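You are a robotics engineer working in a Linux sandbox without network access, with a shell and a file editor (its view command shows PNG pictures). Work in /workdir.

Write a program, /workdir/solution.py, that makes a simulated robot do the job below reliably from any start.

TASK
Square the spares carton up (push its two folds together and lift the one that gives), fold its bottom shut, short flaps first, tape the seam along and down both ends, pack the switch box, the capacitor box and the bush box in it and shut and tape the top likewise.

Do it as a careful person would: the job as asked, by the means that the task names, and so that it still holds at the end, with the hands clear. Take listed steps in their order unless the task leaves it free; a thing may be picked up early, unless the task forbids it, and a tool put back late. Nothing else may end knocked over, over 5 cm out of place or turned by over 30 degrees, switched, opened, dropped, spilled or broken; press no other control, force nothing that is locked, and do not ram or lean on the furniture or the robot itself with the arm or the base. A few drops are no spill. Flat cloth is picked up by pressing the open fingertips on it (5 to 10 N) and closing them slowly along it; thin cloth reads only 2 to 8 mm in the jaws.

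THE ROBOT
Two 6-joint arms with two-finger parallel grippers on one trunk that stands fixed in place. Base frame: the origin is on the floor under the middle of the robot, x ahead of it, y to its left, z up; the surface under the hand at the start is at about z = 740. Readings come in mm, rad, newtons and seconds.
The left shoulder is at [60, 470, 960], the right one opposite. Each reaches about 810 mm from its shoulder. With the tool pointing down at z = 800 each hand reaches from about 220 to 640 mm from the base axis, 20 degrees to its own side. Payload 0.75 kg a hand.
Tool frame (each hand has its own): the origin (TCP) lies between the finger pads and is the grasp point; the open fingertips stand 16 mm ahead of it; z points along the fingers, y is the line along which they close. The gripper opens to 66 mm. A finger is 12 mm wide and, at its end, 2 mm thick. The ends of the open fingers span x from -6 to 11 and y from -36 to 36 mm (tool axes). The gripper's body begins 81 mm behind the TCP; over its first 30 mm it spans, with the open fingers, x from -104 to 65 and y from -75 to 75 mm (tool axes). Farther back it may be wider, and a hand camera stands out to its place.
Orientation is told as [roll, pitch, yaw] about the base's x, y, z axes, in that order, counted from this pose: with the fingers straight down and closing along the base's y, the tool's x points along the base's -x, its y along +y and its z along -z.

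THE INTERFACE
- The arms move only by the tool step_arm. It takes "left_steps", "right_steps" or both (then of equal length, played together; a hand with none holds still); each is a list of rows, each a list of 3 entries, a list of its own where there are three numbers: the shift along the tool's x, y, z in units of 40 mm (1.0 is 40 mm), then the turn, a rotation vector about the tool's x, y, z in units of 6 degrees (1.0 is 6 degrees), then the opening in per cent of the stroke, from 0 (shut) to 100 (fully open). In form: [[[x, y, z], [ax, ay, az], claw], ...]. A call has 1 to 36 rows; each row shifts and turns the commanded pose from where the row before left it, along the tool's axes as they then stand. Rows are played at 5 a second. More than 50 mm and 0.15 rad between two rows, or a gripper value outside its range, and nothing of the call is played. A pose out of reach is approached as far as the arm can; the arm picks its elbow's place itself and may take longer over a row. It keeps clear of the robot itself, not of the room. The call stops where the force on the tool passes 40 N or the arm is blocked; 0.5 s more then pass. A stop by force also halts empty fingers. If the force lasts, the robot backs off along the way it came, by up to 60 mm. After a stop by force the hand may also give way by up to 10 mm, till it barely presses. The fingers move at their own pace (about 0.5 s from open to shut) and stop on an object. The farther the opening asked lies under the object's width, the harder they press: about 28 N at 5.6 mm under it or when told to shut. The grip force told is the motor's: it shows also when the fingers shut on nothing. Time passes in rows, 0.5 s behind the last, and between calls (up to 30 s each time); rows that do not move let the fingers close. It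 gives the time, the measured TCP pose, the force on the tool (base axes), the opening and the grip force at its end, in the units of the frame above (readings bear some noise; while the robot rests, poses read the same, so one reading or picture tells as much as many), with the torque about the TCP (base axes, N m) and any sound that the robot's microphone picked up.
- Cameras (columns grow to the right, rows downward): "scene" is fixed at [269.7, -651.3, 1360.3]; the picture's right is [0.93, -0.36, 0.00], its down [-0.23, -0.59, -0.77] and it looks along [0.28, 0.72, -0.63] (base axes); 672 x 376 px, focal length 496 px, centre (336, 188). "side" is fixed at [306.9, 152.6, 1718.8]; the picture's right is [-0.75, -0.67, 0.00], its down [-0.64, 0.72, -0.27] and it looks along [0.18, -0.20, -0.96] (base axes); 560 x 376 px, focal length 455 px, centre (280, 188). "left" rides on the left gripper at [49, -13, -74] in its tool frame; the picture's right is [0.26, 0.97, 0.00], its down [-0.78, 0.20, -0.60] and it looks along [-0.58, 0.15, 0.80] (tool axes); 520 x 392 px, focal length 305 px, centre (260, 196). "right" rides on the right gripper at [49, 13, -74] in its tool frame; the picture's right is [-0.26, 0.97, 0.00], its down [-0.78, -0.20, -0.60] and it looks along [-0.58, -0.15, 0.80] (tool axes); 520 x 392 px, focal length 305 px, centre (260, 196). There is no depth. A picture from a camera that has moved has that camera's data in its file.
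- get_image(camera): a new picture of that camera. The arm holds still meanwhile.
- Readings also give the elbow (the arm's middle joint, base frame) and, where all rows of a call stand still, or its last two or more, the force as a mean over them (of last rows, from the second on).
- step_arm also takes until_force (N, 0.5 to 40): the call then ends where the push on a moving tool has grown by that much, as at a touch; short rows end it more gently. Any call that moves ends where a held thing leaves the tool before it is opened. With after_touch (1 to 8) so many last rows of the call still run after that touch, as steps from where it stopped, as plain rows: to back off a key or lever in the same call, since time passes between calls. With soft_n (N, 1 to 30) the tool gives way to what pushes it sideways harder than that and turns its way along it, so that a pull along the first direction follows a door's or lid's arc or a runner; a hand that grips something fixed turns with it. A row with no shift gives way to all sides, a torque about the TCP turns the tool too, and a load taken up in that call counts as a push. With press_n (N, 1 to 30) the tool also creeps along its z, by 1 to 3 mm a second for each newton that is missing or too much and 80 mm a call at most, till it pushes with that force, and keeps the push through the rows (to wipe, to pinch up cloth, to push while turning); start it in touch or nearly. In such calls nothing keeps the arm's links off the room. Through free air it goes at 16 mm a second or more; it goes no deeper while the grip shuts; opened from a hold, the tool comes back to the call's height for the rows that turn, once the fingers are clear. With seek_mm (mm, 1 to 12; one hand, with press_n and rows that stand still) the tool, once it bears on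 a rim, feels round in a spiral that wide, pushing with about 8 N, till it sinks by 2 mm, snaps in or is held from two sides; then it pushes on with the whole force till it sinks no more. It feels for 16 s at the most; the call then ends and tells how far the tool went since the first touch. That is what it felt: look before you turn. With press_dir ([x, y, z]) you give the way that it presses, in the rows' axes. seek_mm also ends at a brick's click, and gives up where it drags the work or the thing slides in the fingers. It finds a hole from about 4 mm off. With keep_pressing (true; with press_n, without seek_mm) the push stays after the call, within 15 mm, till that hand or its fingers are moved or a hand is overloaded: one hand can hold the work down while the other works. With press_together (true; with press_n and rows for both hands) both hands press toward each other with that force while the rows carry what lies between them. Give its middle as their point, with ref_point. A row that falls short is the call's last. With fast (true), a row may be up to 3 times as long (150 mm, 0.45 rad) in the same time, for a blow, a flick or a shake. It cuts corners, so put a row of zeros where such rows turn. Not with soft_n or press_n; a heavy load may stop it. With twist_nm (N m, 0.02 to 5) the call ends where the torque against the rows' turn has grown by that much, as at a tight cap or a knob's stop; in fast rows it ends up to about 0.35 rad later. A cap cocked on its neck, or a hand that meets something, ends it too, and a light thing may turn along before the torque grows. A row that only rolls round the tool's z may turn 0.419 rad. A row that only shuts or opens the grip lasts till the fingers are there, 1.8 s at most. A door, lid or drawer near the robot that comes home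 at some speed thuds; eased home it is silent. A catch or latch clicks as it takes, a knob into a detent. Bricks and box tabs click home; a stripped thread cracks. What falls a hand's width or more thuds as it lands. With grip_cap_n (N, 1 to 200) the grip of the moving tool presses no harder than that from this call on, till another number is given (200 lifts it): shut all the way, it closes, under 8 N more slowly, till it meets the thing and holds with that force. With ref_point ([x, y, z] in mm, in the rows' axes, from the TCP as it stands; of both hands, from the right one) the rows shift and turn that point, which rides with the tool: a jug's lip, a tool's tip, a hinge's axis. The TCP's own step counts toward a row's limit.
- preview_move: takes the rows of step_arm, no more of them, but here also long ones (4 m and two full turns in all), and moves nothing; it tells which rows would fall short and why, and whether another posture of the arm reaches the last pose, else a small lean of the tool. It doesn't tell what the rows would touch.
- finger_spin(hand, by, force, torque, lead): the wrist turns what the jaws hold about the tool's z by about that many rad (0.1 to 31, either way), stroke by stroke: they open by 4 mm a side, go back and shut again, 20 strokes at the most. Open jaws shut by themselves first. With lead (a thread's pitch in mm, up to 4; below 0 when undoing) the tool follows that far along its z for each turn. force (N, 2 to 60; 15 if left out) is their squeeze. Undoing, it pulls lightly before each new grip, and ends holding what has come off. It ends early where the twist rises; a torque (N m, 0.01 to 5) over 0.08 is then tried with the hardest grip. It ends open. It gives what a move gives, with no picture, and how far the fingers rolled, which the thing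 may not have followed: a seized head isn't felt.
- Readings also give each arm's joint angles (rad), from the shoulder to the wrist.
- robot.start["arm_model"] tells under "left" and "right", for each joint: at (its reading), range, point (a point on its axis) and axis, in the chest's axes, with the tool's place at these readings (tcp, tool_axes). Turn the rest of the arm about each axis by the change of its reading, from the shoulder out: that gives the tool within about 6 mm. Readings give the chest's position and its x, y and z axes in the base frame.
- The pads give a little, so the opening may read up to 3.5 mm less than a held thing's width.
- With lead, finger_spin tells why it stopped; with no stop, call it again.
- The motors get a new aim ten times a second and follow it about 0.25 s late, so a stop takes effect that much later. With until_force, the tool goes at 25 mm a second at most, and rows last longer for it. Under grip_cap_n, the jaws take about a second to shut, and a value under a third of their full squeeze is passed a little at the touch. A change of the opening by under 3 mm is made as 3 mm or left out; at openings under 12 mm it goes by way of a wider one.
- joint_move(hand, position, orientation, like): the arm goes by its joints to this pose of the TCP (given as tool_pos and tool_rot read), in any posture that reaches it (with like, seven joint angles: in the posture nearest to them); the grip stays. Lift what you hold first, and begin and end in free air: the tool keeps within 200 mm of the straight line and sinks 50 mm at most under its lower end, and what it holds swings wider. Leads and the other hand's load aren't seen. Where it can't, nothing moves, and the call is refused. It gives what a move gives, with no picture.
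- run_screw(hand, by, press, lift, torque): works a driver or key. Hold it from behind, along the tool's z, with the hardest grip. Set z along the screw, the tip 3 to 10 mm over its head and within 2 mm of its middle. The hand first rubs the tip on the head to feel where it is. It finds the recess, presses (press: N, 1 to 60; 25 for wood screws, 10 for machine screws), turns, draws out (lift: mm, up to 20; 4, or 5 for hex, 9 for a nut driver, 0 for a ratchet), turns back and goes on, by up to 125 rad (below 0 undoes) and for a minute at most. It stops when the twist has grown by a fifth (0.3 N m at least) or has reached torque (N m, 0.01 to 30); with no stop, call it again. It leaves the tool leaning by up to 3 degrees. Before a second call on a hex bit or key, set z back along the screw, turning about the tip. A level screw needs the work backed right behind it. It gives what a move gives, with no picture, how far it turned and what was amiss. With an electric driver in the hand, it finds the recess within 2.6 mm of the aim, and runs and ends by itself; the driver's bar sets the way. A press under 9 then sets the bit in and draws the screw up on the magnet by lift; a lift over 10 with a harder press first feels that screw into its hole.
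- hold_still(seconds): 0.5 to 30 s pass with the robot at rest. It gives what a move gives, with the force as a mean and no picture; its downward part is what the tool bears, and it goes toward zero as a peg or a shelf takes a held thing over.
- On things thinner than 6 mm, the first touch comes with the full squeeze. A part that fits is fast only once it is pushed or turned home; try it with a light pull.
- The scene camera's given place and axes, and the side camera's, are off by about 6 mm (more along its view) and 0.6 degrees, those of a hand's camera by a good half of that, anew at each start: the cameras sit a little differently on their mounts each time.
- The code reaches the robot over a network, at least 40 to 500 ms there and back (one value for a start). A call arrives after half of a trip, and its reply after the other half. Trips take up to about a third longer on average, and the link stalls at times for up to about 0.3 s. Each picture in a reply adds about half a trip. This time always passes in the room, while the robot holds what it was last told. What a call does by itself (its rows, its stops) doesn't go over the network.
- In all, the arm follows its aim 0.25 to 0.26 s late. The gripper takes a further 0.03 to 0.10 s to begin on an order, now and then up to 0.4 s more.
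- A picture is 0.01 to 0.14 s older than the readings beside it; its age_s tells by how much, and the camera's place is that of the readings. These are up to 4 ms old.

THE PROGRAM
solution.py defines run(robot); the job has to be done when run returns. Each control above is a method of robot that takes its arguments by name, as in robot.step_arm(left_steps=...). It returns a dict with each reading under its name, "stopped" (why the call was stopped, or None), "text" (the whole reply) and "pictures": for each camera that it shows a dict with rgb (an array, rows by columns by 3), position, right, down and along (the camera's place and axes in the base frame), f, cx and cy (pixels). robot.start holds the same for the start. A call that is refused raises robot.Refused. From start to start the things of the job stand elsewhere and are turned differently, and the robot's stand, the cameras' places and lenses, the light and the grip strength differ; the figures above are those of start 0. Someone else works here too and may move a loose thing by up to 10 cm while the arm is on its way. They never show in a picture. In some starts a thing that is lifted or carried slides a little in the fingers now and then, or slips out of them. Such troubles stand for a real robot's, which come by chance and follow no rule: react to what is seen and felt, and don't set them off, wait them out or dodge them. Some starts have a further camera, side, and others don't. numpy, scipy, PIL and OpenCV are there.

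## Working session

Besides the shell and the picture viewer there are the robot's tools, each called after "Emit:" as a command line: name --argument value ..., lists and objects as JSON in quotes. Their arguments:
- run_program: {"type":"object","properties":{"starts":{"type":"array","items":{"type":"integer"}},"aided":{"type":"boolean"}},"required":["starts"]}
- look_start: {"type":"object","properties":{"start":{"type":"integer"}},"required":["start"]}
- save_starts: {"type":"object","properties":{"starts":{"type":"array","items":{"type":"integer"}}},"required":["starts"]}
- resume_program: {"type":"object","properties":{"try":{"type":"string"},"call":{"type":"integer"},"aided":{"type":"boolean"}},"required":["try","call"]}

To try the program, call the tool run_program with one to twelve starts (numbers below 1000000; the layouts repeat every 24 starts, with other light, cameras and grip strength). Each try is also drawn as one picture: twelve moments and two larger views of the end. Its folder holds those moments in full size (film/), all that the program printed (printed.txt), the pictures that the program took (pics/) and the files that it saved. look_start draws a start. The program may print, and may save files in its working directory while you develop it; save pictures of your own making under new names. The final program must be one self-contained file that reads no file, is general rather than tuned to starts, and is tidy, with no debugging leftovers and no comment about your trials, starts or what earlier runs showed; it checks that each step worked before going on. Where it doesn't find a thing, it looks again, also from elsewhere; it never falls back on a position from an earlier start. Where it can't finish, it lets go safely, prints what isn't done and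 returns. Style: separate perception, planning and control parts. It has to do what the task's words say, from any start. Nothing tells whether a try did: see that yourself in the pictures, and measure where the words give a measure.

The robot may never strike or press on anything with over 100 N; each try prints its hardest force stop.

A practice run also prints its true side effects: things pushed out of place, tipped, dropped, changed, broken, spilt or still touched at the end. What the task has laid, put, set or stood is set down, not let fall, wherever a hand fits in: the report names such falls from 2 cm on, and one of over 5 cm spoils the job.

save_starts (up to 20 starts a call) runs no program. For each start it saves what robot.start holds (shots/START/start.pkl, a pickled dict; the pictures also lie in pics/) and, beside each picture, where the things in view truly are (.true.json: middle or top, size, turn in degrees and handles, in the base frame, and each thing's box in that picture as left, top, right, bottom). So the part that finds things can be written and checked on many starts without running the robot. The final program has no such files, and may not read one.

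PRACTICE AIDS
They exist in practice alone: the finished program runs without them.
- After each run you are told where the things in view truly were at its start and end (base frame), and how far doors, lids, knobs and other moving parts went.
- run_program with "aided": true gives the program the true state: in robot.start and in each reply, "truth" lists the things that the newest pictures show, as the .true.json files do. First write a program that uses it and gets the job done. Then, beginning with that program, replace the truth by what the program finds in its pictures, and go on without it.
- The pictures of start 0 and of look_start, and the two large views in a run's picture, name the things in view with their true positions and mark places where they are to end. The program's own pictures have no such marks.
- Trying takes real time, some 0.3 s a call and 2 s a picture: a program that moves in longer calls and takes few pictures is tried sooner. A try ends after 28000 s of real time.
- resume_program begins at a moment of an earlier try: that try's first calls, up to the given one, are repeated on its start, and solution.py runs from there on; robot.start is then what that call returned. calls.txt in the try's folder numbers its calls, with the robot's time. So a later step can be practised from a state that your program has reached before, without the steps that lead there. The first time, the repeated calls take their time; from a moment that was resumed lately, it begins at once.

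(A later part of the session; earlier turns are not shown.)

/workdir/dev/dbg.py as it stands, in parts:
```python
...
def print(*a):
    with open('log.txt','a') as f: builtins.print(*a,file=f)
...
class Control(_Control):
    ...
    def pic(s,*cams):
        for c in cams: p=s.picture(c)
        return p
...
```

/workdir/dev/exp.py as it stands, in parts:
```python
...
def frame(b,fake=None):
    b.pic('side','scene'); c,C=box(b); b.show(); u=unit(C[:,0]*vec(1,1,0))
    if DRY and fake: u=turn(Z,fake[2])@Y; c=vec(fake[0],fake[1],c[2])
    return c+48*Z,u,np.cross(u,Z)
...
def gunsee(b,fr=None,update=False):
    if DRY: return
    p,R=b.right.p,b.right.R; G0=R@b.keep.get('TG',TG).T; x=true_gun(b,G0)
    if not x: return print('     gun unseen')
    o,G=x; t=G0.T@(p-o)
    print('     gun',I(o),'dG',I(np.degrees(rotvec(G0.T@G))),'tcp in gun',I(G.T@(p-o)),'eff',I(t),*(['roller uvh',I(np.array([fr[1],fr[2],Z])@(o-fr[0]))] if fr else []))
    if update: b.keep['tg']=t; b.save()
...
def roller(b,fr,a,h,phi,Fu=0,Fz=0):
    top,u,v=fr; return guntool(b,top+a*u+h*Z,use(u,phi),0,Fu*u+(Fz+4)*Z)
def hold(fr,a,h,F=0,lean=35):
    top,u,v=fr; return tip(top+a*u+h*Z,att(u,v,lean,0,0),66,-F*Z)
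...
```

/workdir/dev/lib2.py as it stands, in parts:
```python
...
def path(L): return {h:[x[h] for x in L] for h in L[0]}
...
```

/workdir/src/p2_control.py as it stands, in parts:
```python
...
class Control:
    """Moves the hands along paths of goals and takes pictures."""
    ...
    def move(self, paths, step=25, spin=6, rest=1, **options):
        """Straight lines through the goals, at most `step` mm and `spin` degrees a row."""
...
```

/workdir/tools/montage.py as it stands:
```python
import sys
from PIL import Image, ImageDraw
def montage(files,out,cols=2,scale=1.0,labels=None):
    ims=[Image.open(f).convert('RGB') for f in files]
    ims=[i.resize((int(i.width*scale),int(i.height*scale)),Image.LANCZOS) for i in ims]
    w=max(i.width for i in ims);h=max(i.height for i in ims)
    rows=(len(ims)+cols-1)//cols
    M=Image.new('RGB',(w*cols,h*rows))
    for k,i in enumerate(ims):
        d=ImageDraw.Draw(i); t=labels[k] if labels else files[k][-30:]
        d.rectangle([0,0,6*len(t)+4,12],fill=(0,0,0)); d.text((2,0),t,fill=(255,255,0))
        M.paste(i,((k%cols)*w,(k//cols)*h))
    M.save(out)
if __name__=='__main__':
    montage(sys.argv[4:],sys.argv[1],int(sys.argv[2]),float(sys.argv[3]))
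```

```bash
cd /workdir; cat src/p1_base.py src/p2_control.py
```

```text
import re
from collections import namedtuple

import cv2
import numpy as np
from scipy import ndimage
from scipy.optimize import least_squares
from scipy.spatial.transform import Rotation

# ---------------------------------------------------------------------------
# Geometry. Millimetres, degrees (joints in radians) and newtons; base frame.
# ---------------------------------------------------------------------------

X, Y, Z = np.eye(3)
SIDES = (("left", 1), ("right", -1))


class Trouble(Exception):
    """A step cannot be carried through."""


def vec(*values):
    return np.array(values, float)


def unit(v):
    return v / np.linalg.norm(v)


def sin(degrees):
    return np.sin(np.radians(degrees))


def cos(degrees):
    return np.cos(np.radians(degrees))


def wrap(degrees, period=360):
    return (degrees + period / 2) % period - period / 2


def from_rotvec(v):
    return Rotation.from_rotvec(v).as_matrix()


def rotvec(R):
    return Rotation.from_matrix(R).as_rotvec()


def turn(axis, degrees):
    return from_rotvec(unit(axis) * np.radians(degrees))


def angle_between(R1, R2):
    return np.degrees(np.linalg.norm(rotvec(R1.T @ R2)))


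def axes(z, x=None, y=None):
    """Axes (as columns) with the given z, and x or y as near as can be to the given one."""
    z = unit(z)
    x = np.cross(y, z) if x is None else x - z * (z @ x)
    return np.column_stack([unit(x), np.cross(z, unit(x)), z])


# ---------------------------------------------------------------------------
# Control: arm model and motion of the two hands.
# ---------------------------------------------------------------------------

Goal = namedtuple("Goal", "p R gap push", defaults=(None, np.zeros(3)))
Goal.__doc__ = "A TCP pose, the opening in mm (None keeps it) and the force the hand exerts there."

FINGERTIP = vec(0, 0, 16)
FULL_GAP = 66.0


class Arm:
    """Kinematics of one arm, and how far its soft joints give."""

    LIMITS = np.array([[-3.054, 3.054], [-1.815, 1.222], [0.035, 3.107],
                       [-3.054, 3.054], [-1.833, 2.199], [-3.054, 3.054]])
    UPPER, FORE, HAND = vec(59.55, 0, 300), 300.0, 199.7
    STIFFNESS = vec(85, 254, 259, 51, 330, 50)
    FRICTION = vec(4.0, 10.5, 7.0, 3.0, 2.0, 4.0) / 1000
    SAG = vec(0, 2.7, -1.0, 0, 2.0, 0) / 1000

    def __init__(self, side):
        self.shoulder = vec(60, 470 * side, 960)
        self.sense = -side

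    def chain(self, q):
        """TCP position, tool axes, and a point and the direction of each joint's axis."""
        def about_z(a):
            c, s = np.cos(a), self.sense * np.sin(a)
            return np.array([[c, -s, 0], [s, c, 0], [0, 0, 1]])

        def about_y(a):
            c, s = np.cos(a), np.sin(a)
            return np.array([[c, 0, s], [0, 1, 0], [-s, 0, c]])

        base = about_z(q[0])
        fore = base @ about_y(q[1] + q[2])
        rolled = fore @ about_z(q[3])
        tool = rolled @ about_y(q[4]) @ about_z(q[5])
        elbow = self.shoulder + base @ about_y(q[1]) @ self.UPPER
        wrist = elbow + self.FORE * fore[:, 2]
        points = np.array([self.shoulder, self.shoulder, elbow, wrist, wrist, wrist])
        directions = np.array([self.sense * Z, base[:, 1], base[:, 1], self.sense * fore[:, 2],
                               rolled[:, 1], self.sense * tool[:, 2]])
        return wrist + self.HAND * tool[:, 2], tool, points, directions

    def pose(self, q):
        return self.chain(q)[:2]

    def postures(self, p, R):
        """Both wrist postures for a pose."""
        w = p - self.HAND * R[:, 2] - self.shoulder
        upper, offset = np.linalg.norm(self.UPPER), np.arctan2(self.UPPER[0], self.UPPER[2])
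        bend = np.arccos(np.clip((w @ w - upper ** 2 - self.FORE ** 2) / (2 * upper * self.FORE), -1, 1))
        lift = (np.arctan2(np.hypot(w[0], w[1]), w[2]) - offset
                - np.arctan2(self.FORE * np.sin(bend), upper + self.FORE * np.cos(bend)))
        q = vec(self.sense * np.arctan2(w[1], w[0]), lift, bend + offset, 0, 0, 0)
        M = self.pose(q)[1].T @ R
        return [np.r_[q[:3], self.sense * np.arctan2(k * M[1, 2], k * M[0, 2]),
                      k * np.arccos(np.clip(M[2, 2], -1, 1)),
                      self.sense * np.arctan2(k * M[2, 1], -k * M[2, 0])] for k in (1, -1)]

    def follow(self, start, p, R):
        """Joint angles near `start` for a pose; damped, so a straight wrist is passed smoothly."""
        q, damping = start, 100.0
        for _ in range(4):
            at, tool, points, directions = self.chain(q)
            J = np.vstack([np.cross(directions, at - points).T, 100 * directions.T])
            error = np.r_[p - at, 100 * rotvec(R @ tool.T)]
            step = np.linalg.solve(J.T @ J + damping * np.eye(6), J.T @ error - damping * (q - start))
            q = np.clip(q + step * min(1, 0.4 / (np.abs(step).max() + 1e-9)),
                        self.LIMITS[:, 0] + 0.03, self.LIMITS[:, 1] - 0.03)
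            q[2] = max(q[2], 0.4)
        return q

    def room(self, q):
        """Distance in radians from the joint limits and from the stretched elbow."""
        return min((q - self.LIMITS[:, 0]).min(), (self.LIMITS[:, 1] - q).min(), q[2] - 0.4)

    def give(self, q, push):
        """By how much the joints yield to gravity and to a push exerted at the TCP."""
        p, tool, points, directions = self.chain(q)
        torque = -np.cross(directions, p - points) @ push
        for weight, where, joints in ((3.87, p - 100 * tool[:, 2], 6), (2.7, points[3], 3), (7.5, points[2], 2)):
            torque[:joints] -= weight * np.cross(directions, where - points)[:joints, 2]
        return torque / 1000 / self.STIFFNESS + self.SAG


class Hand:
    """What one hand was last told and what it last read."""

    def __init__(self, name, side, reading):
        self.name, self.side, self.arm = name, side, Arm(side)
        self.read(reading)
        self.q, self.push, self.drag = self.joints, np.zeros(3), np.zeros(6)
        self.gap = FULL_GAP
        self.aim = (self.arm.pose(self.q - self.arm.give(self.q, self.push))[0], np.diag([-1.0, 1, -1]))

    def read(self, reading):
        def value(key):
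            return np.array(reading[f"{self.name}_{key}"], float)

        self.p = value("tool_pos")
        self.R = Rotation.from_euler("xyz", value("tool_rot")).as_matrix() @ np.diag([-1.0, 1, -1])
        self.joints = value("joint angles")[[0, 1, 3, 4, 5, 6]]
        self.force, self.opening = value("contact_force"), float(value("opening"))

    def halt(self):
        """After a stop the robot takes the measured pose as its command."""
        self.aim, self.q, self.push = (self.p, self.R), self.joints, np.zeros(3)

    @property
    def goal(self):
        return Goal(*self.arm.pose(self.q), self.gap, self.push)

    @property
    def tip(self):
        return self.p + self.R @ FINGERTIP

    def row(self, q, gap, push):
        """The row that brings the arm to q, leading it by its sag and friction."""
        self.drag = np.clip(self.drag + (q - self.q) / 0.006, -1, 1)
        p, R = self.arm.pose(q - self.arm.give(q, push) + self.drag * self.arm.FRICTION)
        shift, spin = self.aim[1].T @ (p - self.aim[0]), rotvec(self.aim[1].T @ R)
        shift *= min(1, 49 / (np.linalg.norm(shift) + 1e-9))
        spin *= min(1, 0.148 / (np.linalg.norm(spin) + 1e-9))
        self.aim = (self.aim[0] + self.aim[1] @ shift, self.aim[1] @ from_rotvec(spin))
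        self.q, self.gap, self.push = q, gap, push
        return [(shift / 40).tolist(), (np.degrees(spin) / 6).tolist(), float(np.clip(100 * gap / FULL_GAP, 0, 100))]


def blend(a, b, k):
    return Goal(a.p + (b.p - a.p) * k, a.R @ from_rotvec(rotvec(a.R.T @ b.R) * k),
                a.gap if b.gap is None else b.gap, a.push + (b.push - a.push) * k)


def rows_between(a, b, step, spin):
    return max(np.linalg.norm(b.p - a.p) / step, angle_between(a.R, b.R) / spin,
               np.linalg.norm(b.push - a.push) / 5, 1)


def as_paths(paths):
    """Lists of goals of one length, by hand; a shorter one waits at its end."""
    paths = {name: goals if isinstance(goals, list) else [goals] for name, goals in paths.items()}
    length = max(len(goals) for goals in paths.values())
    return {name: goals + goals[-1:] * (length - len(goals)) for name, goals in paths.items()}


class Control:
    """Moves the hands along paths of goals and takes pictures."""

    def __init__(self, robot):
        self.robot = robot
        self.hands = {name: Hand(name, side, robot.start) for name, side in SIDES}
        self.left, self.right = self.hands["left"], self.hands["right"]
        self.cameras = list(robot.start["pictures"])

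    def call(self, control, **arguments):
        reply = getattr(self.robot, control)(**arguments)
        if "left_tool_pos" in reply:
            for hand in self.hands.values():
                hand.read(reply)
        return reply

    def picture(self, camera):
        return self.call("get_image", camera=camera)["pictures"][camera]

    def wait(self, seconds):
        self.call("hold_still", seconds=seconds)

    def move(self, paths, step=25, spin=6, rest=1, **options):
        """Straight lines through the goals, at most `step` mm and `spin` degrees a row."""
        paths = as_paths(paths)
        last = {name: self.hands[name].goal for name in paths}
        plan = {name: [(self.hands[name].q,)] for name in paths}
        for goals in zip(*paths.values()):
            count = int(np.ceil(max(rows_between(last[name], goal, step, spin)
                                    for name, goal in zip(paths, goals)) - 0.01))
            for name, goal in zip(paths, goals):
                for i in range(1, count + 1):
                    g = blend(last[name], goal, i / count)
                    plan[name].append((self.hands[name].arm.follow(plan[name][-1][0], g.p, g.R), g.gap, g.push))
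                last[name] = g
        return self.play({name: states[1:] for name, states in plan.items()}, rest, **options)

    def swing(self, paths, step=40, spin=7.5):
        """Through joint space to the first goal of each path, in the posture that suits the whole path."""
        paths = as_paths(paths)
        ends = {name: self.posture(self.hands[name], goals) for name, goals in paths.items()}
        count = 1
        for name, end in ends.items():
            hand = self.hands[name]
            poses = [Goal(*hand.arm.pose(hand.q + (end - hand.q) * k)) for k in np.linspace(0, 1, 41)]
            count = max(count, np.abs(end - hand.q).max() / 0.2,
                        *(40 * np.linalg.norm(b.p - a.p) / step for a, b in zip(poses, poses[1:])),
                        *(40 * angle_between(a.R, b.R) / spin for a, b in zip(poses, poses[1:])))
        shares = np.linspace(0, 1, int(np.ceil(count)) + 1)[1:]
        plan = {}
        for name, end in ends.items():
            hand, goal = self.hands[name], paths[name][0]
            gap = hand.gap if goal.gap is None else goal.gap
            plan[name] = [(hand.q + (end - hand.q) * k, gap, goal.push) for k in shares]
        return self.play(plan, 1)

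    @staticmethod
    def posture(hand, goals):
        def merit(start):
            q, room = start, min(hand.arm.room(start), 0.2)
            for a, b in zip(goals, goals[1:]):
                count = int(rows_between(a, b, 40, 8)) + 1
                for i in range(1, count + 1):
                    q = hand.arm.follow(q, *blend(a, b, i / count)[:2])
                    room = min(room, hand.arm.room(q))
            return room - 0.01 * np.abs(start - hand.q).sum()

        return max(hand.arm.postures(*goals[0][:2]), key=merit)

    def play(self, plan, rest, **options):
        """Sends joint states as rows; returns why the robot stopped, or None."""
        plan = {name: states + states[-1:] * rest for name, states in plan.items()}
        done, total, shortfalls = 0, len(next(iter(plan.values()))), 0
        while done < total:
            steps, told = {}, {}
            for name, states in plan.items():
                hand = self.hands[name]
                steps[name + "_steps"], told[name] = [], []
                for state in states[done:done + 36]:
                    steps[name + "_steps"].append(hand.row(*state))
                    told[name].append((hand.aim, hand.q, hand.push))
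            reply = self.call("step_arm", **steps, **options)
            if reply["stopped"]:
                for name in plan:
                    self.hands[name].halt()
                return reply["stopped"]
            short = re.search(r"out of reach[^\n]*?row (\d+)", reply["text"])
            played = int(short.group(1)) if short else 36
            if short:
                shortfalls += 1
                for name in plan:
                    hand = self.hands[name]
                    hand.aim, hand.q, hand.push = told[name][played - 1]
                if shortfalls > 5:
                    raise Trouble("a pose is out of the arm's reach")
            done += played
        return None
```

```bash
cd /workdir; cat dev/dbg.py dev/exp.py; echo -----; cat solution.py; echo ----; cat tools/dry.py; cat tools/show.sh tools/last.sh
```

```text
"""development wrapper: loads src/p*.py, logs, keeps the truth and the state for resuming"""
import glob,os,pickle,builtins,time
for _f in sorted(glob.glob('/workdir/src/p*.py')): exec(compile(open(_f).read(),_f,'exec'),globals())
np.set_printoptions(precision=1,suppress=True,linewidth=220)
DRY=os.getcwd().startswith('/tmp/dry')
def print(*a):
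    with open('log.txt','a') as f: builtins.print(*a,file=f)
def I(v): return '['+' '.join(str(int(round(x))) for x in v)+']'
def load(run,n):
    while not os.path.exists(f:=f'/workdir/runs/{run}/st/{n}.pkl'): n-=1
    d=pickle.load(open(f,'rb'))
    while 'left_tool_pos' not in d['r']:
        n-=1
        if os.path.exists(f:=f'/workdir/runs/{run}/st/{n}.pkl'): d['r']={**pickle.load(open(f,'rb'))['r'],**d['r']}
    return d
_Control=Control
class Control(_Control):
    def __init__(s,robot,run=None,n=0):
        s.truth={}; s.n=n; s.fresh=set(); s.quiet=False; s.keep={}
        if run:
            d=load(run,n); s.truth=d['truth']; s.robot=robot; s.cameras=['scene','side','left','right']; s.keep=d.get('keep',{})
            s.hands={h:Hand(h,sg,d['r']) for h,sg in SIDES}; s.left,s.right=s.hands['left'],s.hands['right']; s.r=d['r']
            for h,hand in s.hands.items():
                if 'hands' in d: hand.__dict__.update(d['hands'][h])
                else: hand.aim=d['cmd'][h]; hand.gap=d['claw'][h]*0.66
            s.note(d['r'])
        else:
            super().__init__(robot); s.note(robot.start)
    def note(s,r):
        if 'left_tool_pos' in r: s.r={k:v for k,v in r.items() if k!='pictures'}
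        if r.get('truth') is not None:
            s.fresh=set()
            for t in r['truth']: k=t['name'].replace('spares carton ',''); s.truth[k]=t; s.fresh.add(k)
        s.save()
    def save(s):
        os.makedirs('st',exist_ok=True)
        pickle.dump(dict(truth=s.truth,r=s.r,keep=s.keep,hands={h:{k:v for k,v in x.__dict__.items() if k!='arm'} for h,x in s.hands.items()}),open(f'st/{s.n}.pkl','wb'))
    def call(s,control,**k):
        r=super().call(control,**k); s.n+=1; s.note(r)
        if m:=re.search(r'[^\n]*(out of reach|fell short|falls short)[^\n]*',r.get('text','')): print('   SHORT',m.group(0))
        if r.get('stopped'): print('   STOPPED',r['stopped'])
        if m:=re.search(r'[^\n]*(sound|heard)[^\n]*',r.get('text','')): print('   SOUND',m.group(0))
        return r
    def move(s,paths,*a,**k):
        s.wanted={h:g[-1] for h,g in as_paths(paths).items()}; return super().move(paths,*a,**k)
    def swing(s,paths,*a,**k):
        s.wanted={h:g[0] for h,g in as_paths(paths).items()}; return super().swing(paths,*a,**k)
    def play(s,plan,rest,**k):
        for h,st in plan.items():
            arm=s.hands[h].arm; p,R=arm.pose(st[-1][0]); w=s.wanted[h]; room=min(arm.room(x[0]) for x in st)
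            if np.linalg.norm(p-w.p)>2 or angle_between(R,w.R)>2.5 or room<0.04: print('   UNREACH',s.n+1,h,I(w.p),I(p-w.p),round(angle_between(R,w.R),1),'room',round(room,2),st[-1][0])
        r=super().play(plan,rest,**k); s.save(); s.show(plan); return r
    def show(s,hs=()):
        t=f"#{s.n} {s.r['t']:.0f}s"
        for h in hs:
            x=s.hands[h]; t+=f" |{h[0]} {I(x.p)} e{I(x.p-s.wanted[h].p)} F{I(x.force)}"+(f" o{x.opening:.0f}" if x.gap<1.5<x.opening else '')
        T=s.truth; f=lambda e:' '.join(f"{T[k]['now']:.0f}" if (k:=f'{w} {e} flap') in s.fresh else '-' for w in ('front','back','left','right'))
        w=[180-T[k]['now'] if k=='back wall' else T[k]['now'] for k in ('left wall','right wall','back wall') if k in s.fresh]
        b=box(s)
        if b: c,C=b; t+=f" || {I(c)} y{np.degrees(np.arctan2(-C[0,0],C[1,0])):.0f} w{I(C[:,2]*100)}"
        print(t,f"a{w[0] if w else -1:.0f} B[{f('bottom')}] T[{f('top')}]")
    def pic(s,*cams):
        for c in cams: p=s.picture(c)
        return p
def box(b):
    """centre of the wall box and its axes: to the left wall, to the back wall, to the top"""
    T=b.truth; pts={'spares carton':(0,-73.5,0)}
    for e,s in (('top',1),('bottom',-1)):
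        pts[f'front {e} flap']=(0,-73.5,48*s); pts[f'back {e} flap']=(0,73.5,48*s); pts[f'left {e} flap']=(108.5,0,44*s); pts[f'right {e} flap']=(-108.5,0,44*s)
    pts.update({'left wall':(108.5,0,0),'right wall':(-108.5,0,0),'back wall':(0,73.5,0)})
    ks=[k for k in pts if k in b.fresh]
    if len(ks)<3: return None
    P=np.array([pts[k] for k in ks],float); Q=np.array([T[k]['pivot' if 'flap' in k else 'centre'] for k in ks])
    if np.linalg.matrix_rank(P-P.mean(0),1)<2: return None
    R=Rotation.align_vectors(Q-Q.mean(0),P-P.mean(0))[0].as_matrix()
    return Q.mean(0)-R@P.mean(0),R
def true_gun(b,G0):
    if 'red tape gun' not in b.fresh: return None
    t=b.truth['red tape gun']; c=np.array(t['centre']); d=np.array(t['handles'][0])-c
    def f(v):
        G=from_rotvec(v)@G0
        return np.r_[G@vec(-93,-17,0.3)-d,1.5*(np.degrees(np.arccos(np.clip(G[2,2],-1,1)))-t['tilt'])*(t['tilt']>5),3*v]
    G=from_rotvec(least_squares(f,np.zeros(3)+1e-3).x)@G0
    return c+G@vec(141,-50.5,0),G
from dbg import *
def tip(p,R,gap=None,push=np.zeros(3)): return Goal(p-R@FINGERTIP,R,gap,push)
def both(L): return {h:[x[h] for x in L] for h in L[0]}
def frame(b,fake=None):
    b.pic('side','scene'); c,C=box(b); b.show(); u=unit(C[:,0]*vec(1,1,0))
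    if DRY and fake: u=turn(Z,fake[2])@Y; c=vec(fake[0],fake[1],c[2])
    return c+48*Z,u,np.cross(u,Z)
def att(u,v,lu,lv,psi): return axes(-Z-u*np.tan(np.radians(lu))-v*np.tan(np.radians(lv)),x=u*cos(psi)+v*sin(psi))
def own(s,t): return axes(vec(0,-s*sin(t),-cos(t)),x=s*Y)
def turnbox(b,fr,c1,yaw1,F=6,t=35):
    top,u,v=fr; y0=np.degrees(np.arctan2(-u[0],u[1])); c1=vec(c1[0],c1[1],top[2])
    def P(k,gap,F=0,h=-25):
        uu=turn(Z,y0+(yaw1-y0)*k)@Y; c=top+(c1-top)*k
        return {n:tip(c+s*uu*(111+gap)+h*Z,own(s,t),0,-s*uu*F) for n,s in SIDES}
    b.swing(P(0,30,h=80)); b.move(P(0,25)); b.move(P(0,0,F),8)
    b.move(both([P(k,0,F) for k in np.linspace(0,1,9)]),10)
    b.move(both([P(1,25),P(1,35,h=90)]),15)
BETA=56; TG=axes(vec(cos(BETA),0,-sin(BETA)),y=-Y); tg=vec(-187,33.5,-10)
def guntool(b,o,G,gap=None,F=np.zeros(3)): return Goal(o+G@b.keep.get('tg',tg),G@b.keep.get('TG',TG),gap,F)
def gunsee(b,fr=None,update=False):
    if DRY: return
    p,R=b.right.p,b.right.R; G0=R@b.keep.get('TG',TG).T; x=true_gun(b,G0)
    if not x: return print('     gun unseen')
    o,G=x; t=G0.T@(p-o)
    print('     gun',I(o),'dG',I(np.degrees(rotvec(G0.T@G))),'tcp in gun',I(G.T@(p-o)),'eff',I(t),*(['roller uvh',I(np.array([fr[1],fr[2],Z])@(o-fr[0]))] if fr else []))
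    if update: b.keep['tg']=t; b.save()
def use(d,phi):
    gx=-d*sin(phi)-Z*cos(phi); gy=-d*cos(phi)+Z*sin(phi); return np.column_stack([gx,gy,np.cross(gx,gy)])
def take(b):
    t=b.truth['red tape gun']; G=turn(Z,t['yaw']); o=np.array(t['centre'])+G@vec(141,-50.5,0); o[2]=769; b.keep['home']=(o,G)
    def pitched(g,up,deg,F=0): return Goal(g.p+up*Z,turn(G[:,1],deg)@g.R,g.gap,F*Z)
    g=guntool(b,o,G,50); S=[pitched(g,75,-8),pitched(g,30,0),g]
    b.swing({'right':S}); b.move({'right':S[1]}); b.move({'right':g},10)
    b.move({'right':guntool(b,o,G,0)},rest=3); g=guntool(b,o+vec(-45,0,0),G,0)
    b.move({'right':[pitched(g,4,0,2),pitched(g,60,-3,4)]},14); b.pic('scene'); gunsee(b)
def roller(b,fr,a,h,phi,Fu=0,Fz=0):
    top,u,v=fr; return guntool(b,top+a*u+h*Z,use(u,phi),0,Fu*u+(Fz+4)*Z)
def hold(fr,a,h,F=0,lean=35):
    top,u,v=fr; return tip(top+a*u+h*Z,att(u,v,lean,0,0),66,-F*Z)
def setbeta(b,beta): b.keep['TG']=axes(vec(cos(beta),0,-sin(beta)),y=-Y)
-----
import sys; sys.path.insert(0,'/workdir/dev')
from exp import *
def run(robot):
    b=Control(robot,'039_start22',171)
    fr=frame(b); F=6
    b.move({'right':[roller(b,fr,-124,-45,0),roller(b,fr,-122,-45,0,F)]},6,rest=3); b.pic('scene'); gunsee(b,fr)
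    b.move({'right':roller(b,fr,-122,-5,0,F)},5); b.pic('scene'); gunsee(b,fr)
    b.move({'right':[roller(b,fr,-110-12*cos(a),1.5+12*sin(a),0,F*cos(a),-F*sin(a)) for a in (0,30,60,90)]+[roller(b,fr,-85,13.5,0,0,-8)]},5); b.pic('scene','left'); gunsee(b,fr)
    b.move({'right':roller(b,fr,0,13.5,5,0,-8)},6); b.pic('scene','left','side'); gunsee(b,fr)
    print(b.r['text']); print([k for k in b.truth])
----
"""dry run of solution.py with a perfect fake robot: dry.py run call"""
import sys,os,re,builtins
os.makedirs('/tmp/dry',exist_ok=True); os.chdir('/tmp/dry'); open('log.txt','w').close()
sys.path[:0]=['/workdir/dev','/workdir']
from dbg import *
class Fake:
    Refused=ValueError
    def __init__(s):
        if sys.argv[1].isdigit():
            import json
            s.start=pickle.load(open(f'/workdir/shots/{sys.argv[1]}/start.pkl','rb')); T={}
            for f in glob.glob(f'/workdir/shots/{sys.argv[1]}/pics/*.true.json'): T.update({t['name']:t for t in json.load(open(f))['things']})
            s.start['truth']=list(T.values()); c=Control(s)
        else: c=Control(None,sys.argv[1],int(sys.argv[2])); s.start=c.r
        s.r=dict(c.r); s.r['truth']=list(c.truth.values()); s.aim={h:x.aim for h,x in c.hands.items()}; s.q={h:x.joints for h,x in c.hands.items()}; s.arm={h:x.arm for h,x in c.hands.items()}
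    def get_image(s,camera): return dict(pictures={camera:None},truth=s.r['truth'])
    def hold_still(s,seconds): s.r=dict(s.r,t=s.r['t']+seconds); return s.r
    def step_arm(s,**k):
        r=dict(s.r,text='',stopped=None)
        for h in ('left','right'):
            if h+'_steps' not in k: continue
            p,R=s.aim[h]; q=s.q[h]; arm=s.arm[h]; n=len(k[h+'_steps'])
            for t,w,c in k[h+'_steps']:
                p=p+R@np.array(t)*40; R=R@from_rotvec(np.radians(np.array(w)*6)); q1=min(arm.postures(p,R),key=lambda x:np.abs(x-q).sum())
                if np.abs(q1-q).max()>0.5 and abs(q1[4])>0.05: print('   JUMP',h,q,q1)
                q=q1
            s.aim[h]=(p,R); s.q[h]=q; q=q+arm.give(q,np.zeros(3)); p,R=arm.pose(q)
            r[h+'_tool_pos']=p; r[h+'_tool_rot']=Rotation.from_matrix(R@np.diag([-1.,1,-1])).as_euler('xyz'); r[h+'_joint angles']=np.insert(q,2,0); r[h+'_opening']=c*0.66
        r['t']+=0.2*n+0.8; s.r=r; return r
import solution; f=Fake(); solution.run(f)
for l in open('log.txt'):
    if re.search('UNREACH|JUMP|^Q',l): builtins.print('\n'+l.rstrip()[:200])
    elif l[0]=='#': builtins.print(l.split()[0],end=' ')
builtins.print('took',round(f.r['t']-f.start['t']))
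#!/bin/bash
# usage: show.sh pattern cols scale  -> montage of the last run's pictures (without the start's)
R=$(/workdir/tools/last.sh); rm -f /workdir/view/a.png
python3 /workdir/tools/montage.py /workdir/view/a.png ${2:-3} ${3:-0.9} $(ls $R/pics/*.png | grep -v /000_ | grep -E "$1")
#!/bin/bash
ls -d /workdir/runs/*/ | tail -${1:-1} | head -1
```

```bash
cd /workdir
cat > solution.py <<'E'
import sys; sys.path.insert(0,'/workdir/dev')
from exp import *
def run(robot):
    b=Control(robot,'039_start22',171)
    fr=frame(b); F=6
    b.move({'right':[roller(b,fr,-124,-45,0),roller(b,fr,-122,-45,0,F)]},6,rest=3); b.pic('scene'); gunsee(b,fr)
    b.move({'right':[roller(b,fr,-122,-5,0,4,3),roller(b,fr,-122,24,0,2,3)]},6); b.pic('scene'); gunsee(b,fr)
    b.move({'right':[roller(b,fr,-100,24,0,3,2),roller(b,fr,-90,13.5,0,3,-6)]},6); b.pic('scene','left'); gunsee(b,fr)
    b.move({'right':roller(b,fr,0,13.5,5,3,-8)},8); b.pic('scene','left','side'); gunsee(b,fr)
    print(b.r['text']); print([k for k in b.truth])
E
python3 tools/dry.py 039_start22 171
```

```text
#173 #174 #176 #178 #181 took 13
```

Emit:
resume_program --try "039_start22" --call 171 --aided true

```text
start 22: the program ran to its end; ended at 531 s after 13 calls; force stops 0; side effects: work shorts was pushed out of place; spares carton back bottom is still touched; spares carton front bottom is still touched; tape gun is still touched; picture: runs/041_start22/film.png
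truly, at the start (base frame, mm): spares carton middle [452.0, 30.0, 742.0], turned -90.0 degrees; switch box middle [537.0, 285.0, 762.0], turned -87.0 degrees; spares carton inside top [410.0, 30.0, 818.0], turned -90.0 degrees; capacitor box middle [367.0, 285.0, 761.0], turned -93.0 degrees; bush box middle [452.0, 285.0, 759.0], turned -90.0 degrees; spares tray middle [452.0, 285.0, 746.0], turned -90.0 degrees; spares carton back bottom flap middle [366.0, -120.0, 751.0], turned to 0.0 degrees (shut 90.0, open 0.0); spares carton front bottom flap middle [366.0, 30.0, 742.0], turned to 0.0 degrees (shut 90.0, open 0.0); spares carton left bottom flap middle [370.0, 65.0, 748.0], turned to 0.0 degrees (shut 90.0, open 0.0); spares carton back wall middle [452.0, -120.0, 751.0], turned to 178.0 degrees (shut 90.0, open 0.0); spares carton left wall middle [452.0, 65.0, 748.0], turned to 2.0 degrees (shut 90.0, open 0.0); spares carton back top flap middle [539.0, -120.0, 751.0], turned to 0.0 degrees (shut 90.0, open 0.0); spares carton front top flap middle [539.0, 30.0, 742.0], turned to 0.0 degrees (shut 90.0, open 0.0); spares carton left top flap middle [535.0, 65.0, 748.0], turned to 0.0 degrees (shut 90.0, open 0.0); leaflet middle [742.0, -45.0, 873.0], turned -90.0 degrees; red tape gun middle [472.0, -375.0, 769.0], turned 0.0 degrees
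truly, at the end (base frame, mm): spares carton middle [346.0, -171.0, 864.0], turned -34.0 degrees; switch box middle [537.0, 285.0, 762.0], turned -87.0 degrees; spares carton inside top [389.0, -108.0, 906.0], turned -34.0 degrees; capacitor box middle [367.0, 285.0, 761.0], turned -93.0 degrees; bush box middle [452.0, 285.0, 759.0], turned -90.0 degrees; spares carton left bottom flap middle [330.0, -69.0, 908.0], turned to 90.0 degrees (shut 90.0, open 0.0); red tape gun middle [422.0, -127.0, 1072.0], turned -52.0 degrees; spares carton left wall middle [300.0, -46.0, 864.0], turned to 87.4 degrees (shut 90.0, open 0.0); spares carton front bottom flap middle [367.0, -140.0, 912.0], turned to 89.9 degrees (shut 90.0, open 0.0); spares carton back bottom flap middle [416.0, -80.0, 912.0], turned to 90.3 degrees (shut 90.0, open 0.0); spares carton back wall middle [438.0, -48.0, 864.0], turned to 92.6 degrees (shut 90.0, open 0.0); spares carton left top flap middle [300.0, -46.0, 781.0], turned to -0.2 degrees (shut 90.0, open 0.0); spares carton right bottom flap middle [453.0, -150.0, 908.0], turned to 90.0 degrees (shut 90.0, open 0.0); spares carton back top flap middle [438.0, -48.0, 778.0], turned to -0.3 degrees (shut 90.0, open 0.0); spares carton right wall middle [484.0, -173.0, 864.0], turned to 87.4 degrees (shut 90.0, open 0.0); spares carton right top flap middle [484.0, -173.0, 781.0], turned to 0.1 degrees (shut 90.0, open 0.0)
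truly, parts that move: spares carton back bottom flap turns from 90 (shut) to 0 (open) degrees: 0 at the start, 0 to 90.3 on the way, 90.3 at the end; spares carton front bottom flap turns from 90 (shut) to 0 (open) degrees: 0 at the start, 0 to 89.9 on the way, 89.9 at the end; spares carton left bottom flap turns from 90 (shut) to 0 (open) degrees: 0 at the start, 0 to 90 on the way, 90 at the end; spares carton back wall turns from 90 (shut) to 0 (open) degrees: 178 at the start, 92.6 to 178 on the way, 92.6 at the end; spares carton left wall turns from 90 (shut) to 0 (open) degrees: 2 at the start, 2 to 87.4 on the way, 87.4 at the end; spares carton back top flap turns from 90 (shut) to 0 (open) degrees: 0 at the start, -0.4 to 0 on the way, -0.3 at the end; spares carton front top flap turns from 90 (shut) to 0 (open) degrees: 0 at the start, 0 to 0 on the way, 0 at the end; spares carton left top flap turns from 90 (shut) to 0 (open) degrees: 0 at the start, -0.2 to 0 on the way, -0.2 at the end
```

```bash
cd /workdir; cat runs/041*/log.txt | cut -c1-260; tools/show.sh 'scene|left|side' 3 0.9
```

```text
#173 515s || [392 -110 864] y55 w[0 0 -100] a87 B[89 90 90 90] T[- -0 -0 0]
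   SOUND heard: rip
#174 519s |r [525 -188 1052] e[-1 1 -2] F[8 -1 -4] o22 || [392 -110 864] y55 w[0 0 -100] a87 B[89 90 90 90] T[- -0 -0 0]
     gun [492 -188 864] dG [-2 -2 2] tcp in gun [-187 35 -8] eff [-188 29 -17] roller uvh [-127 -6 -48]
#176 523s |r [518 -181 1131] e[-8 8 8] F[-4 -2 -7] o22 || [392 -110 864] y55 w[0 0 -100] a87 B[89 90 90 90] T[- -0 -0 0]
     gun [486 -178 943] dG [-2 -3 2] tcp in gun [-188 34 -8] eff [-188 27 -18] roller uvh [-116 -2 31]
   SOUND heard: snap, rip
#178 525s |r [495 -165 1114] e[-5 5 1] F[4 1 5] o22 || [392 -109 864] y55 w[0 0 -100] a87 B[90 90 90 90] T[- -0 -0 0]
     gun [463 -158 926] dG [3 -2 2] tcp in gun [-187 33 -8] eff [-188 28 -13] roller uvh [-86 1 14]
   SOUND heard: rip, rip
#181 530s |r [408 -105 1116] e[-5 3 1] F[4 1 5] o22 || [392 -109 864] y55 w[0 0 -100] a87 B[90 90 90 90] T[- -0 -0 0]
     gun [391 -112 926] dG [0 -2 2] tcp in gun [-187 32 -8] eff [-188 26 -15] roller uvh [0 -2 14]
t: 529.7
left_tool_pos: [324.6, -67.2, 926.7]
left_tool_rot: [-0.005, -0.613, -0.616]
left_contact_force: [0.2, -0.8, 17.0]
left_wrist_torque: [0.26, -0.18, 0.17]
left_opening: 65.5
left_grasp_force: 0.2
left_joint angles: [1.22, 0.578, 0.0, 1.295, -0.466, 0.799, 0.85]
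left_elbow: [133.0, 269.1, 1178.8]
right_tool_pos: [408.3, -105.4, 1115.6]
right_tool_rot: [-0.11, -0.731, 1.044]
right_contact_force: [3.6, 1.4, 4.9]
right_wrist_torque: [-0.06, 0.09, 0.03]
right_opening: 21.8
right_grasp_force: 33.1
right_joint angles: [0.782, 0.037, 0.0, 1.515, 0.086, 0.857, -0.251]
right_elbow: [110.0, -420.0, 1258.2]
right joints allow a turn about the tool's z of: [3.316, -2.793]
chest position: [-0.3, 0.0, 959.9]
chest axes: [[1.0, 0.0, 0.0002], [0.0, 1.0, 0.0], [-0.0002, 0.0, 1.0]]
heard: rip, rip
['spares carton', 'switch box', 'inside', 'capacitor box', 'bush box', 'spares tray', 'back bottom flap', 'front bottom flap', 'left bottom flap', 'back wall', 'left wall', 'back top flap', 'front top flap', 'left top flap', 'leaflet', 'red tape gun', 'right w
```

View /workdir/view/a.png

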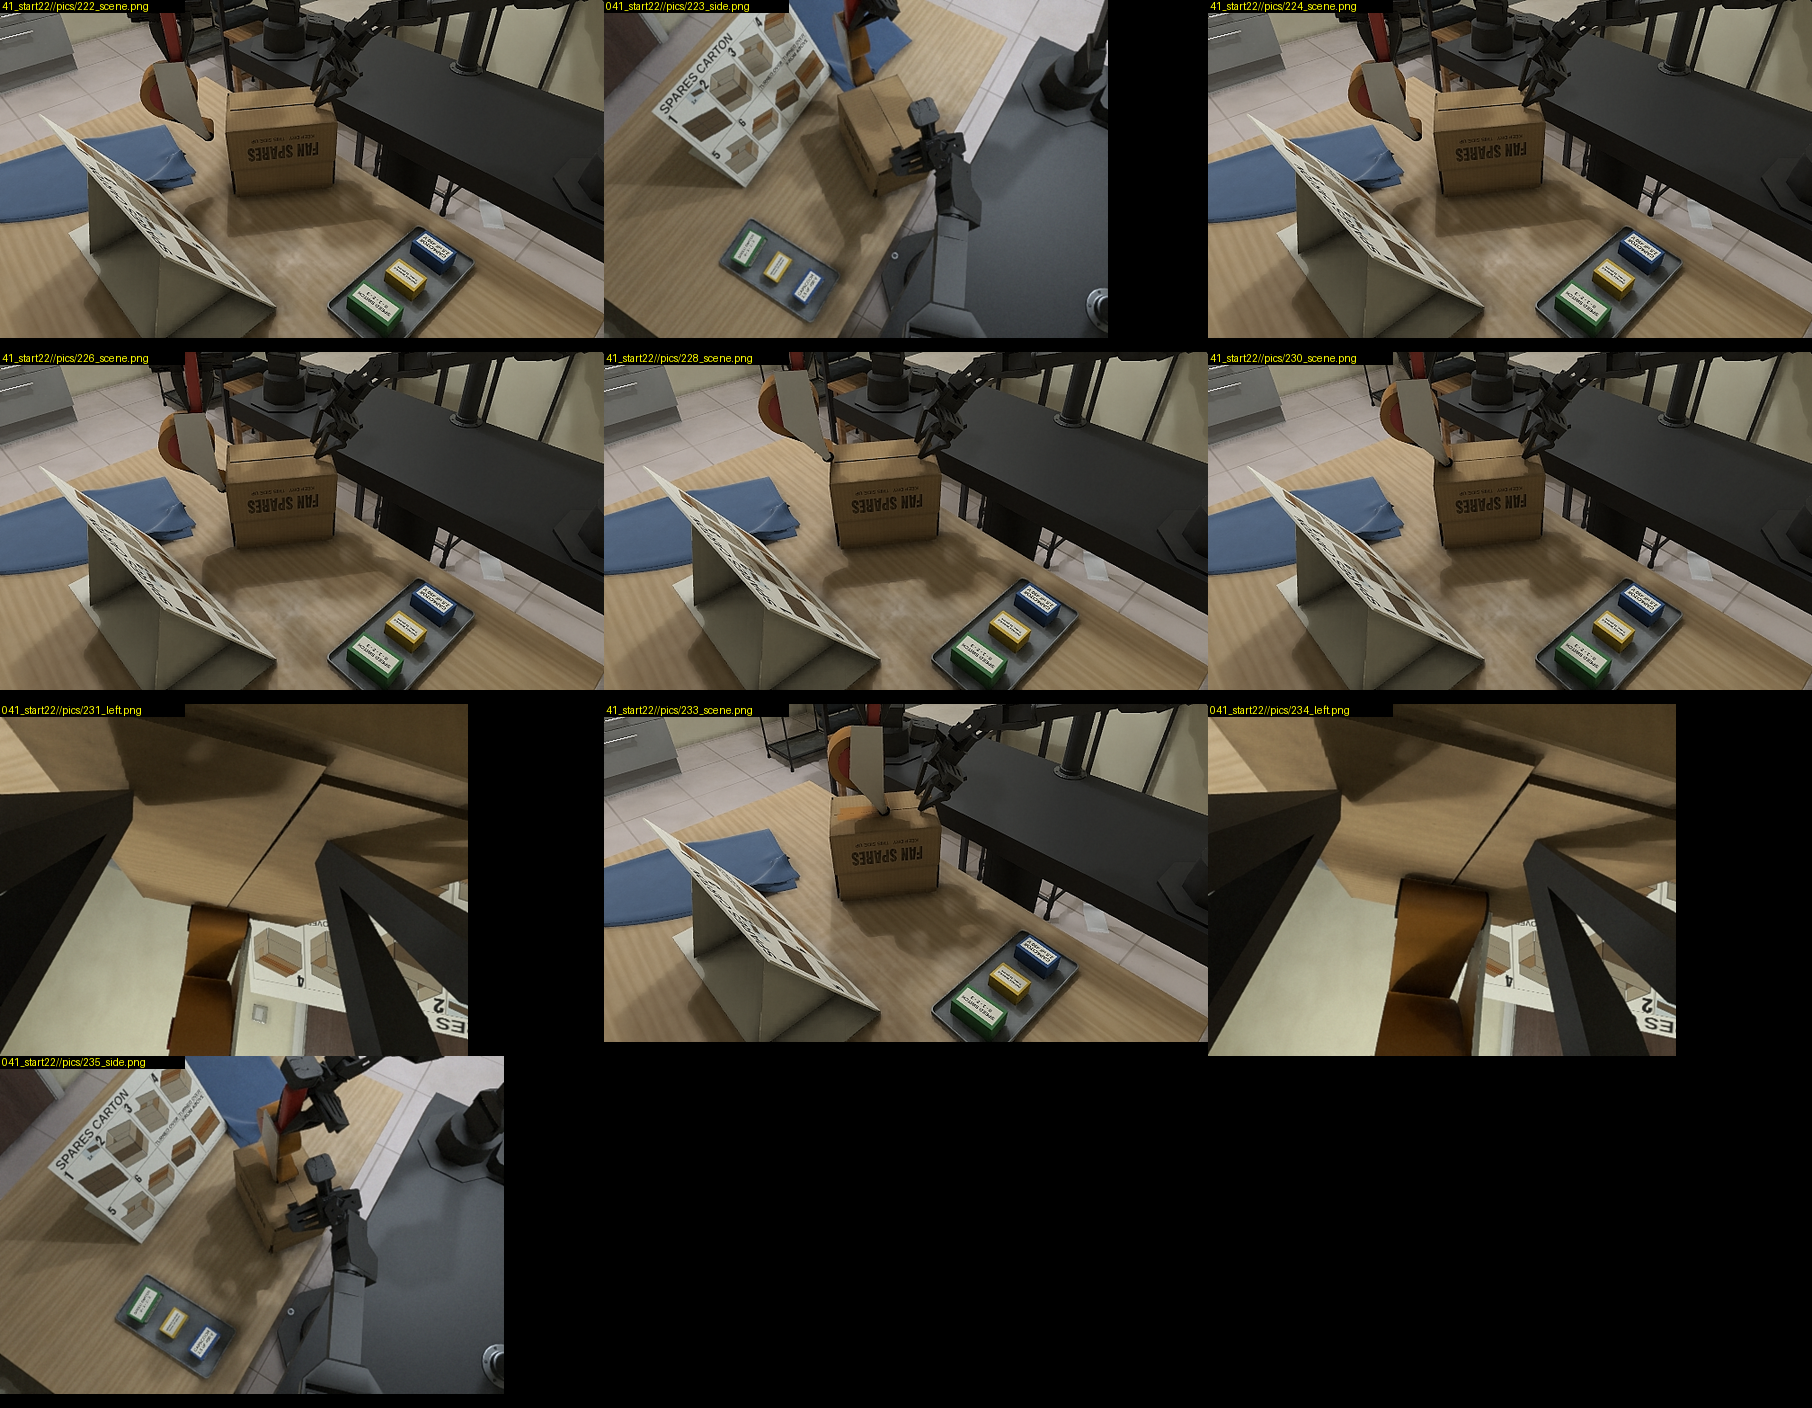

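```bash
cd /workdir; python3 - <<'E'
import cv2,numpy as np
R='runs/041_start22/pics/'
ims=[]
for n in ('226','228','230','233'):
    im=cv2.imread(R+n+'_scene.png')[40:220,180:380]; ims.append(cv2.resize(im,None,fx=4,fy=4,interpolation=cv2.INTER_CUBIC))
cv2.imwrite('view/a.png',np.vstack([np.hstack(ims[:2]),np.hstack(ims[2:])]))
E
```

```text
(no output)
```

View /workdir/view/a.png

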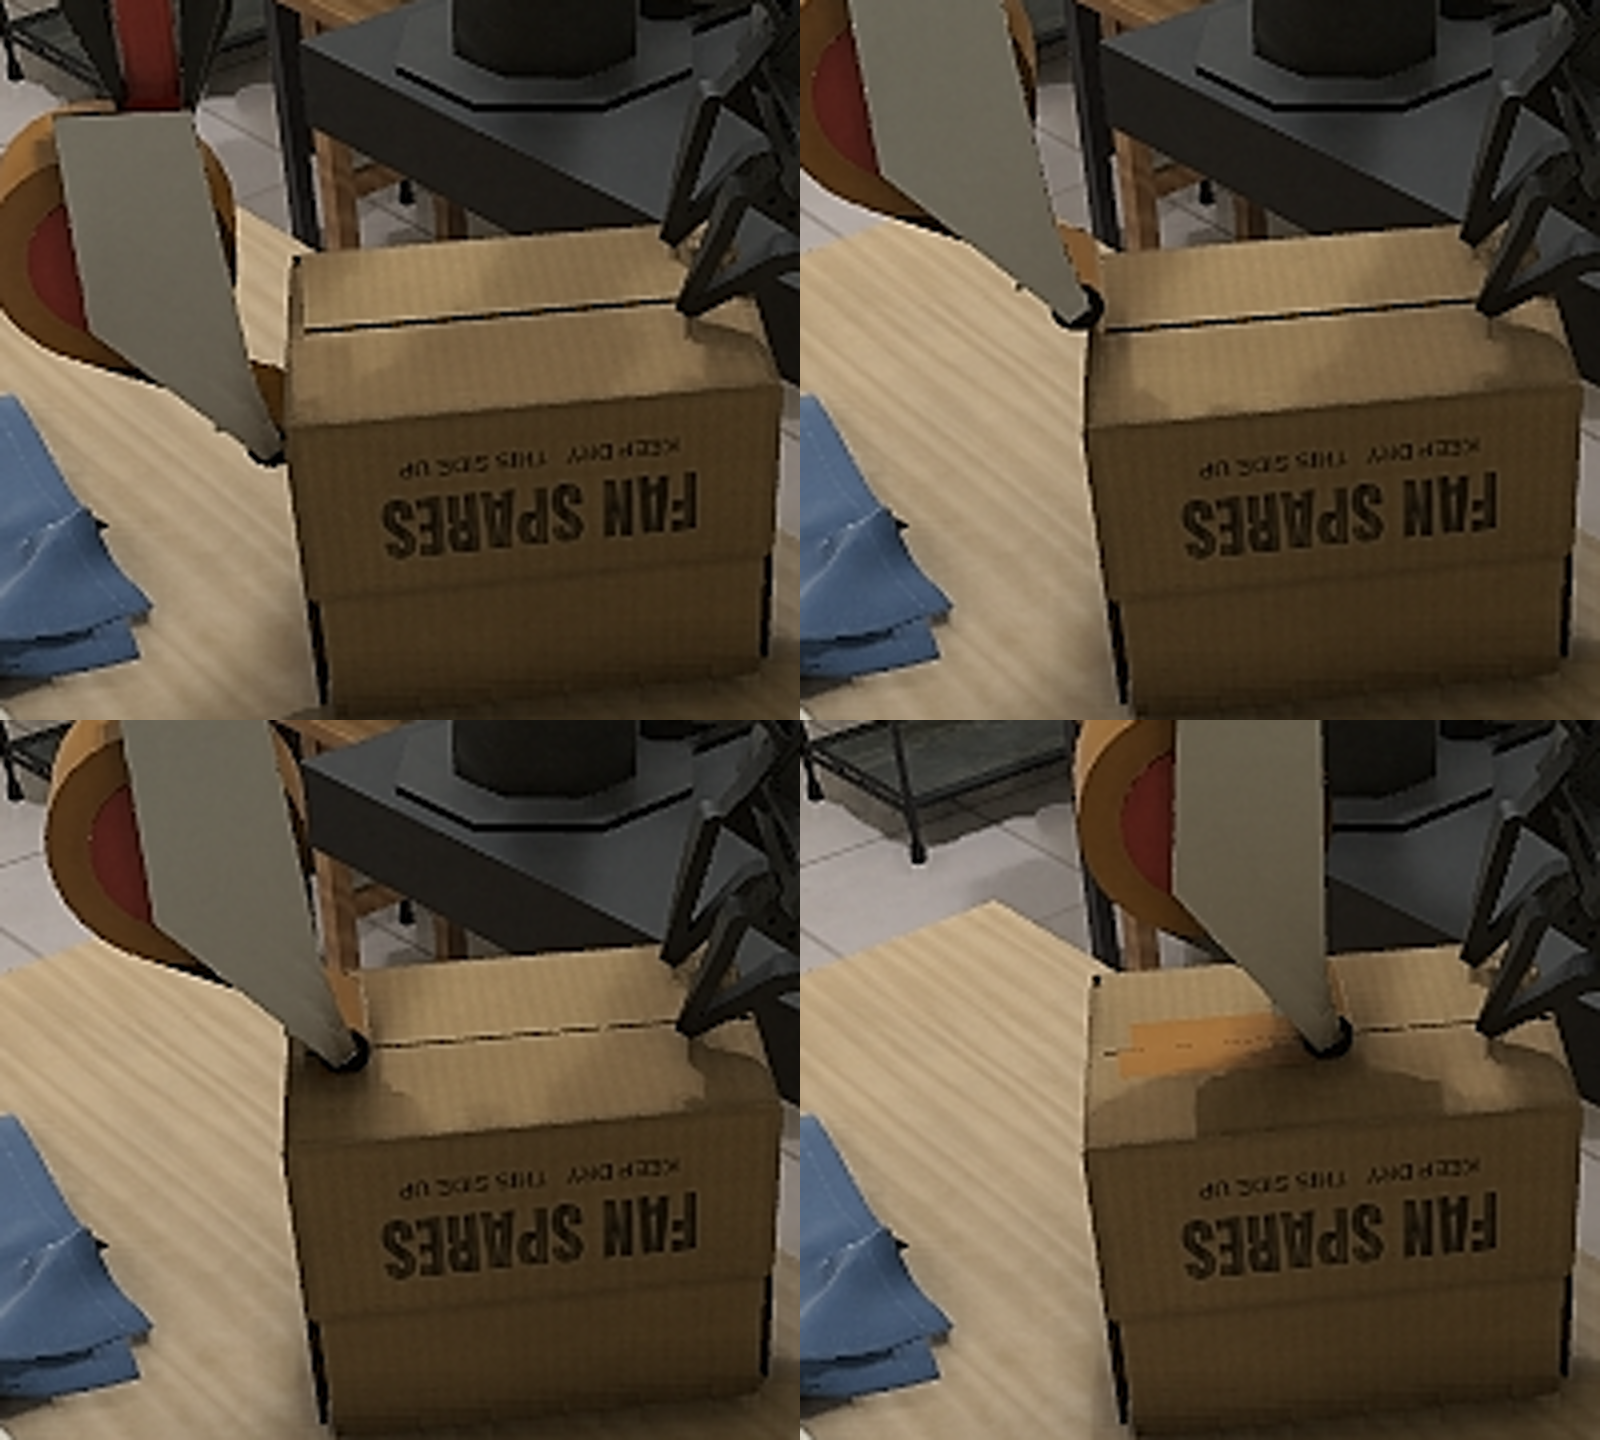

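```bash
cd /workdir
cat > solution.py <<'E'
import sys; sys.path.insert(0,'/workdir/dev')
from exp import *
def run(robot):
    b=Control(robot,'039_start22',171)
    fr=frame(b); F=7
    def go(*L,step=6,**k):
        b.move({'right':[roller(b,fr,*x) for x in L]},step,**k); b.pic('scene'); gunsee(b,fr)
    go((-124,-45,0),(-122,-45,0,F))
    go((-122,-20,0,F,2))
    go((-122,2,0,F,2))
    go((-119,9,0,F,1),(-110,11,0,F-2,-1))
    go((-100,13,0,3,-6))
    go((-70,13.5,0,3,-8))
    go((-20,13.5,5,3,-8),step=12)
    go((15,13.5,10,3,-8),step=12); b.pic('left')
    b.move({'left':[hold(fr,70,5),hold(fr,110,60),hold(fr,190,90)]},15); b.pic('left','scene','side')
    go((50,13.5,25,3,-8),step=8)
    go((90,13.5,45,3,-8),step=8); b.pic('left')
E
python3 tools/dry.py 039_start22 171
```

```text
#173 #174 #176 #178 #180 #182 #184 #186 #188 #191 #195 #197 took 26
```

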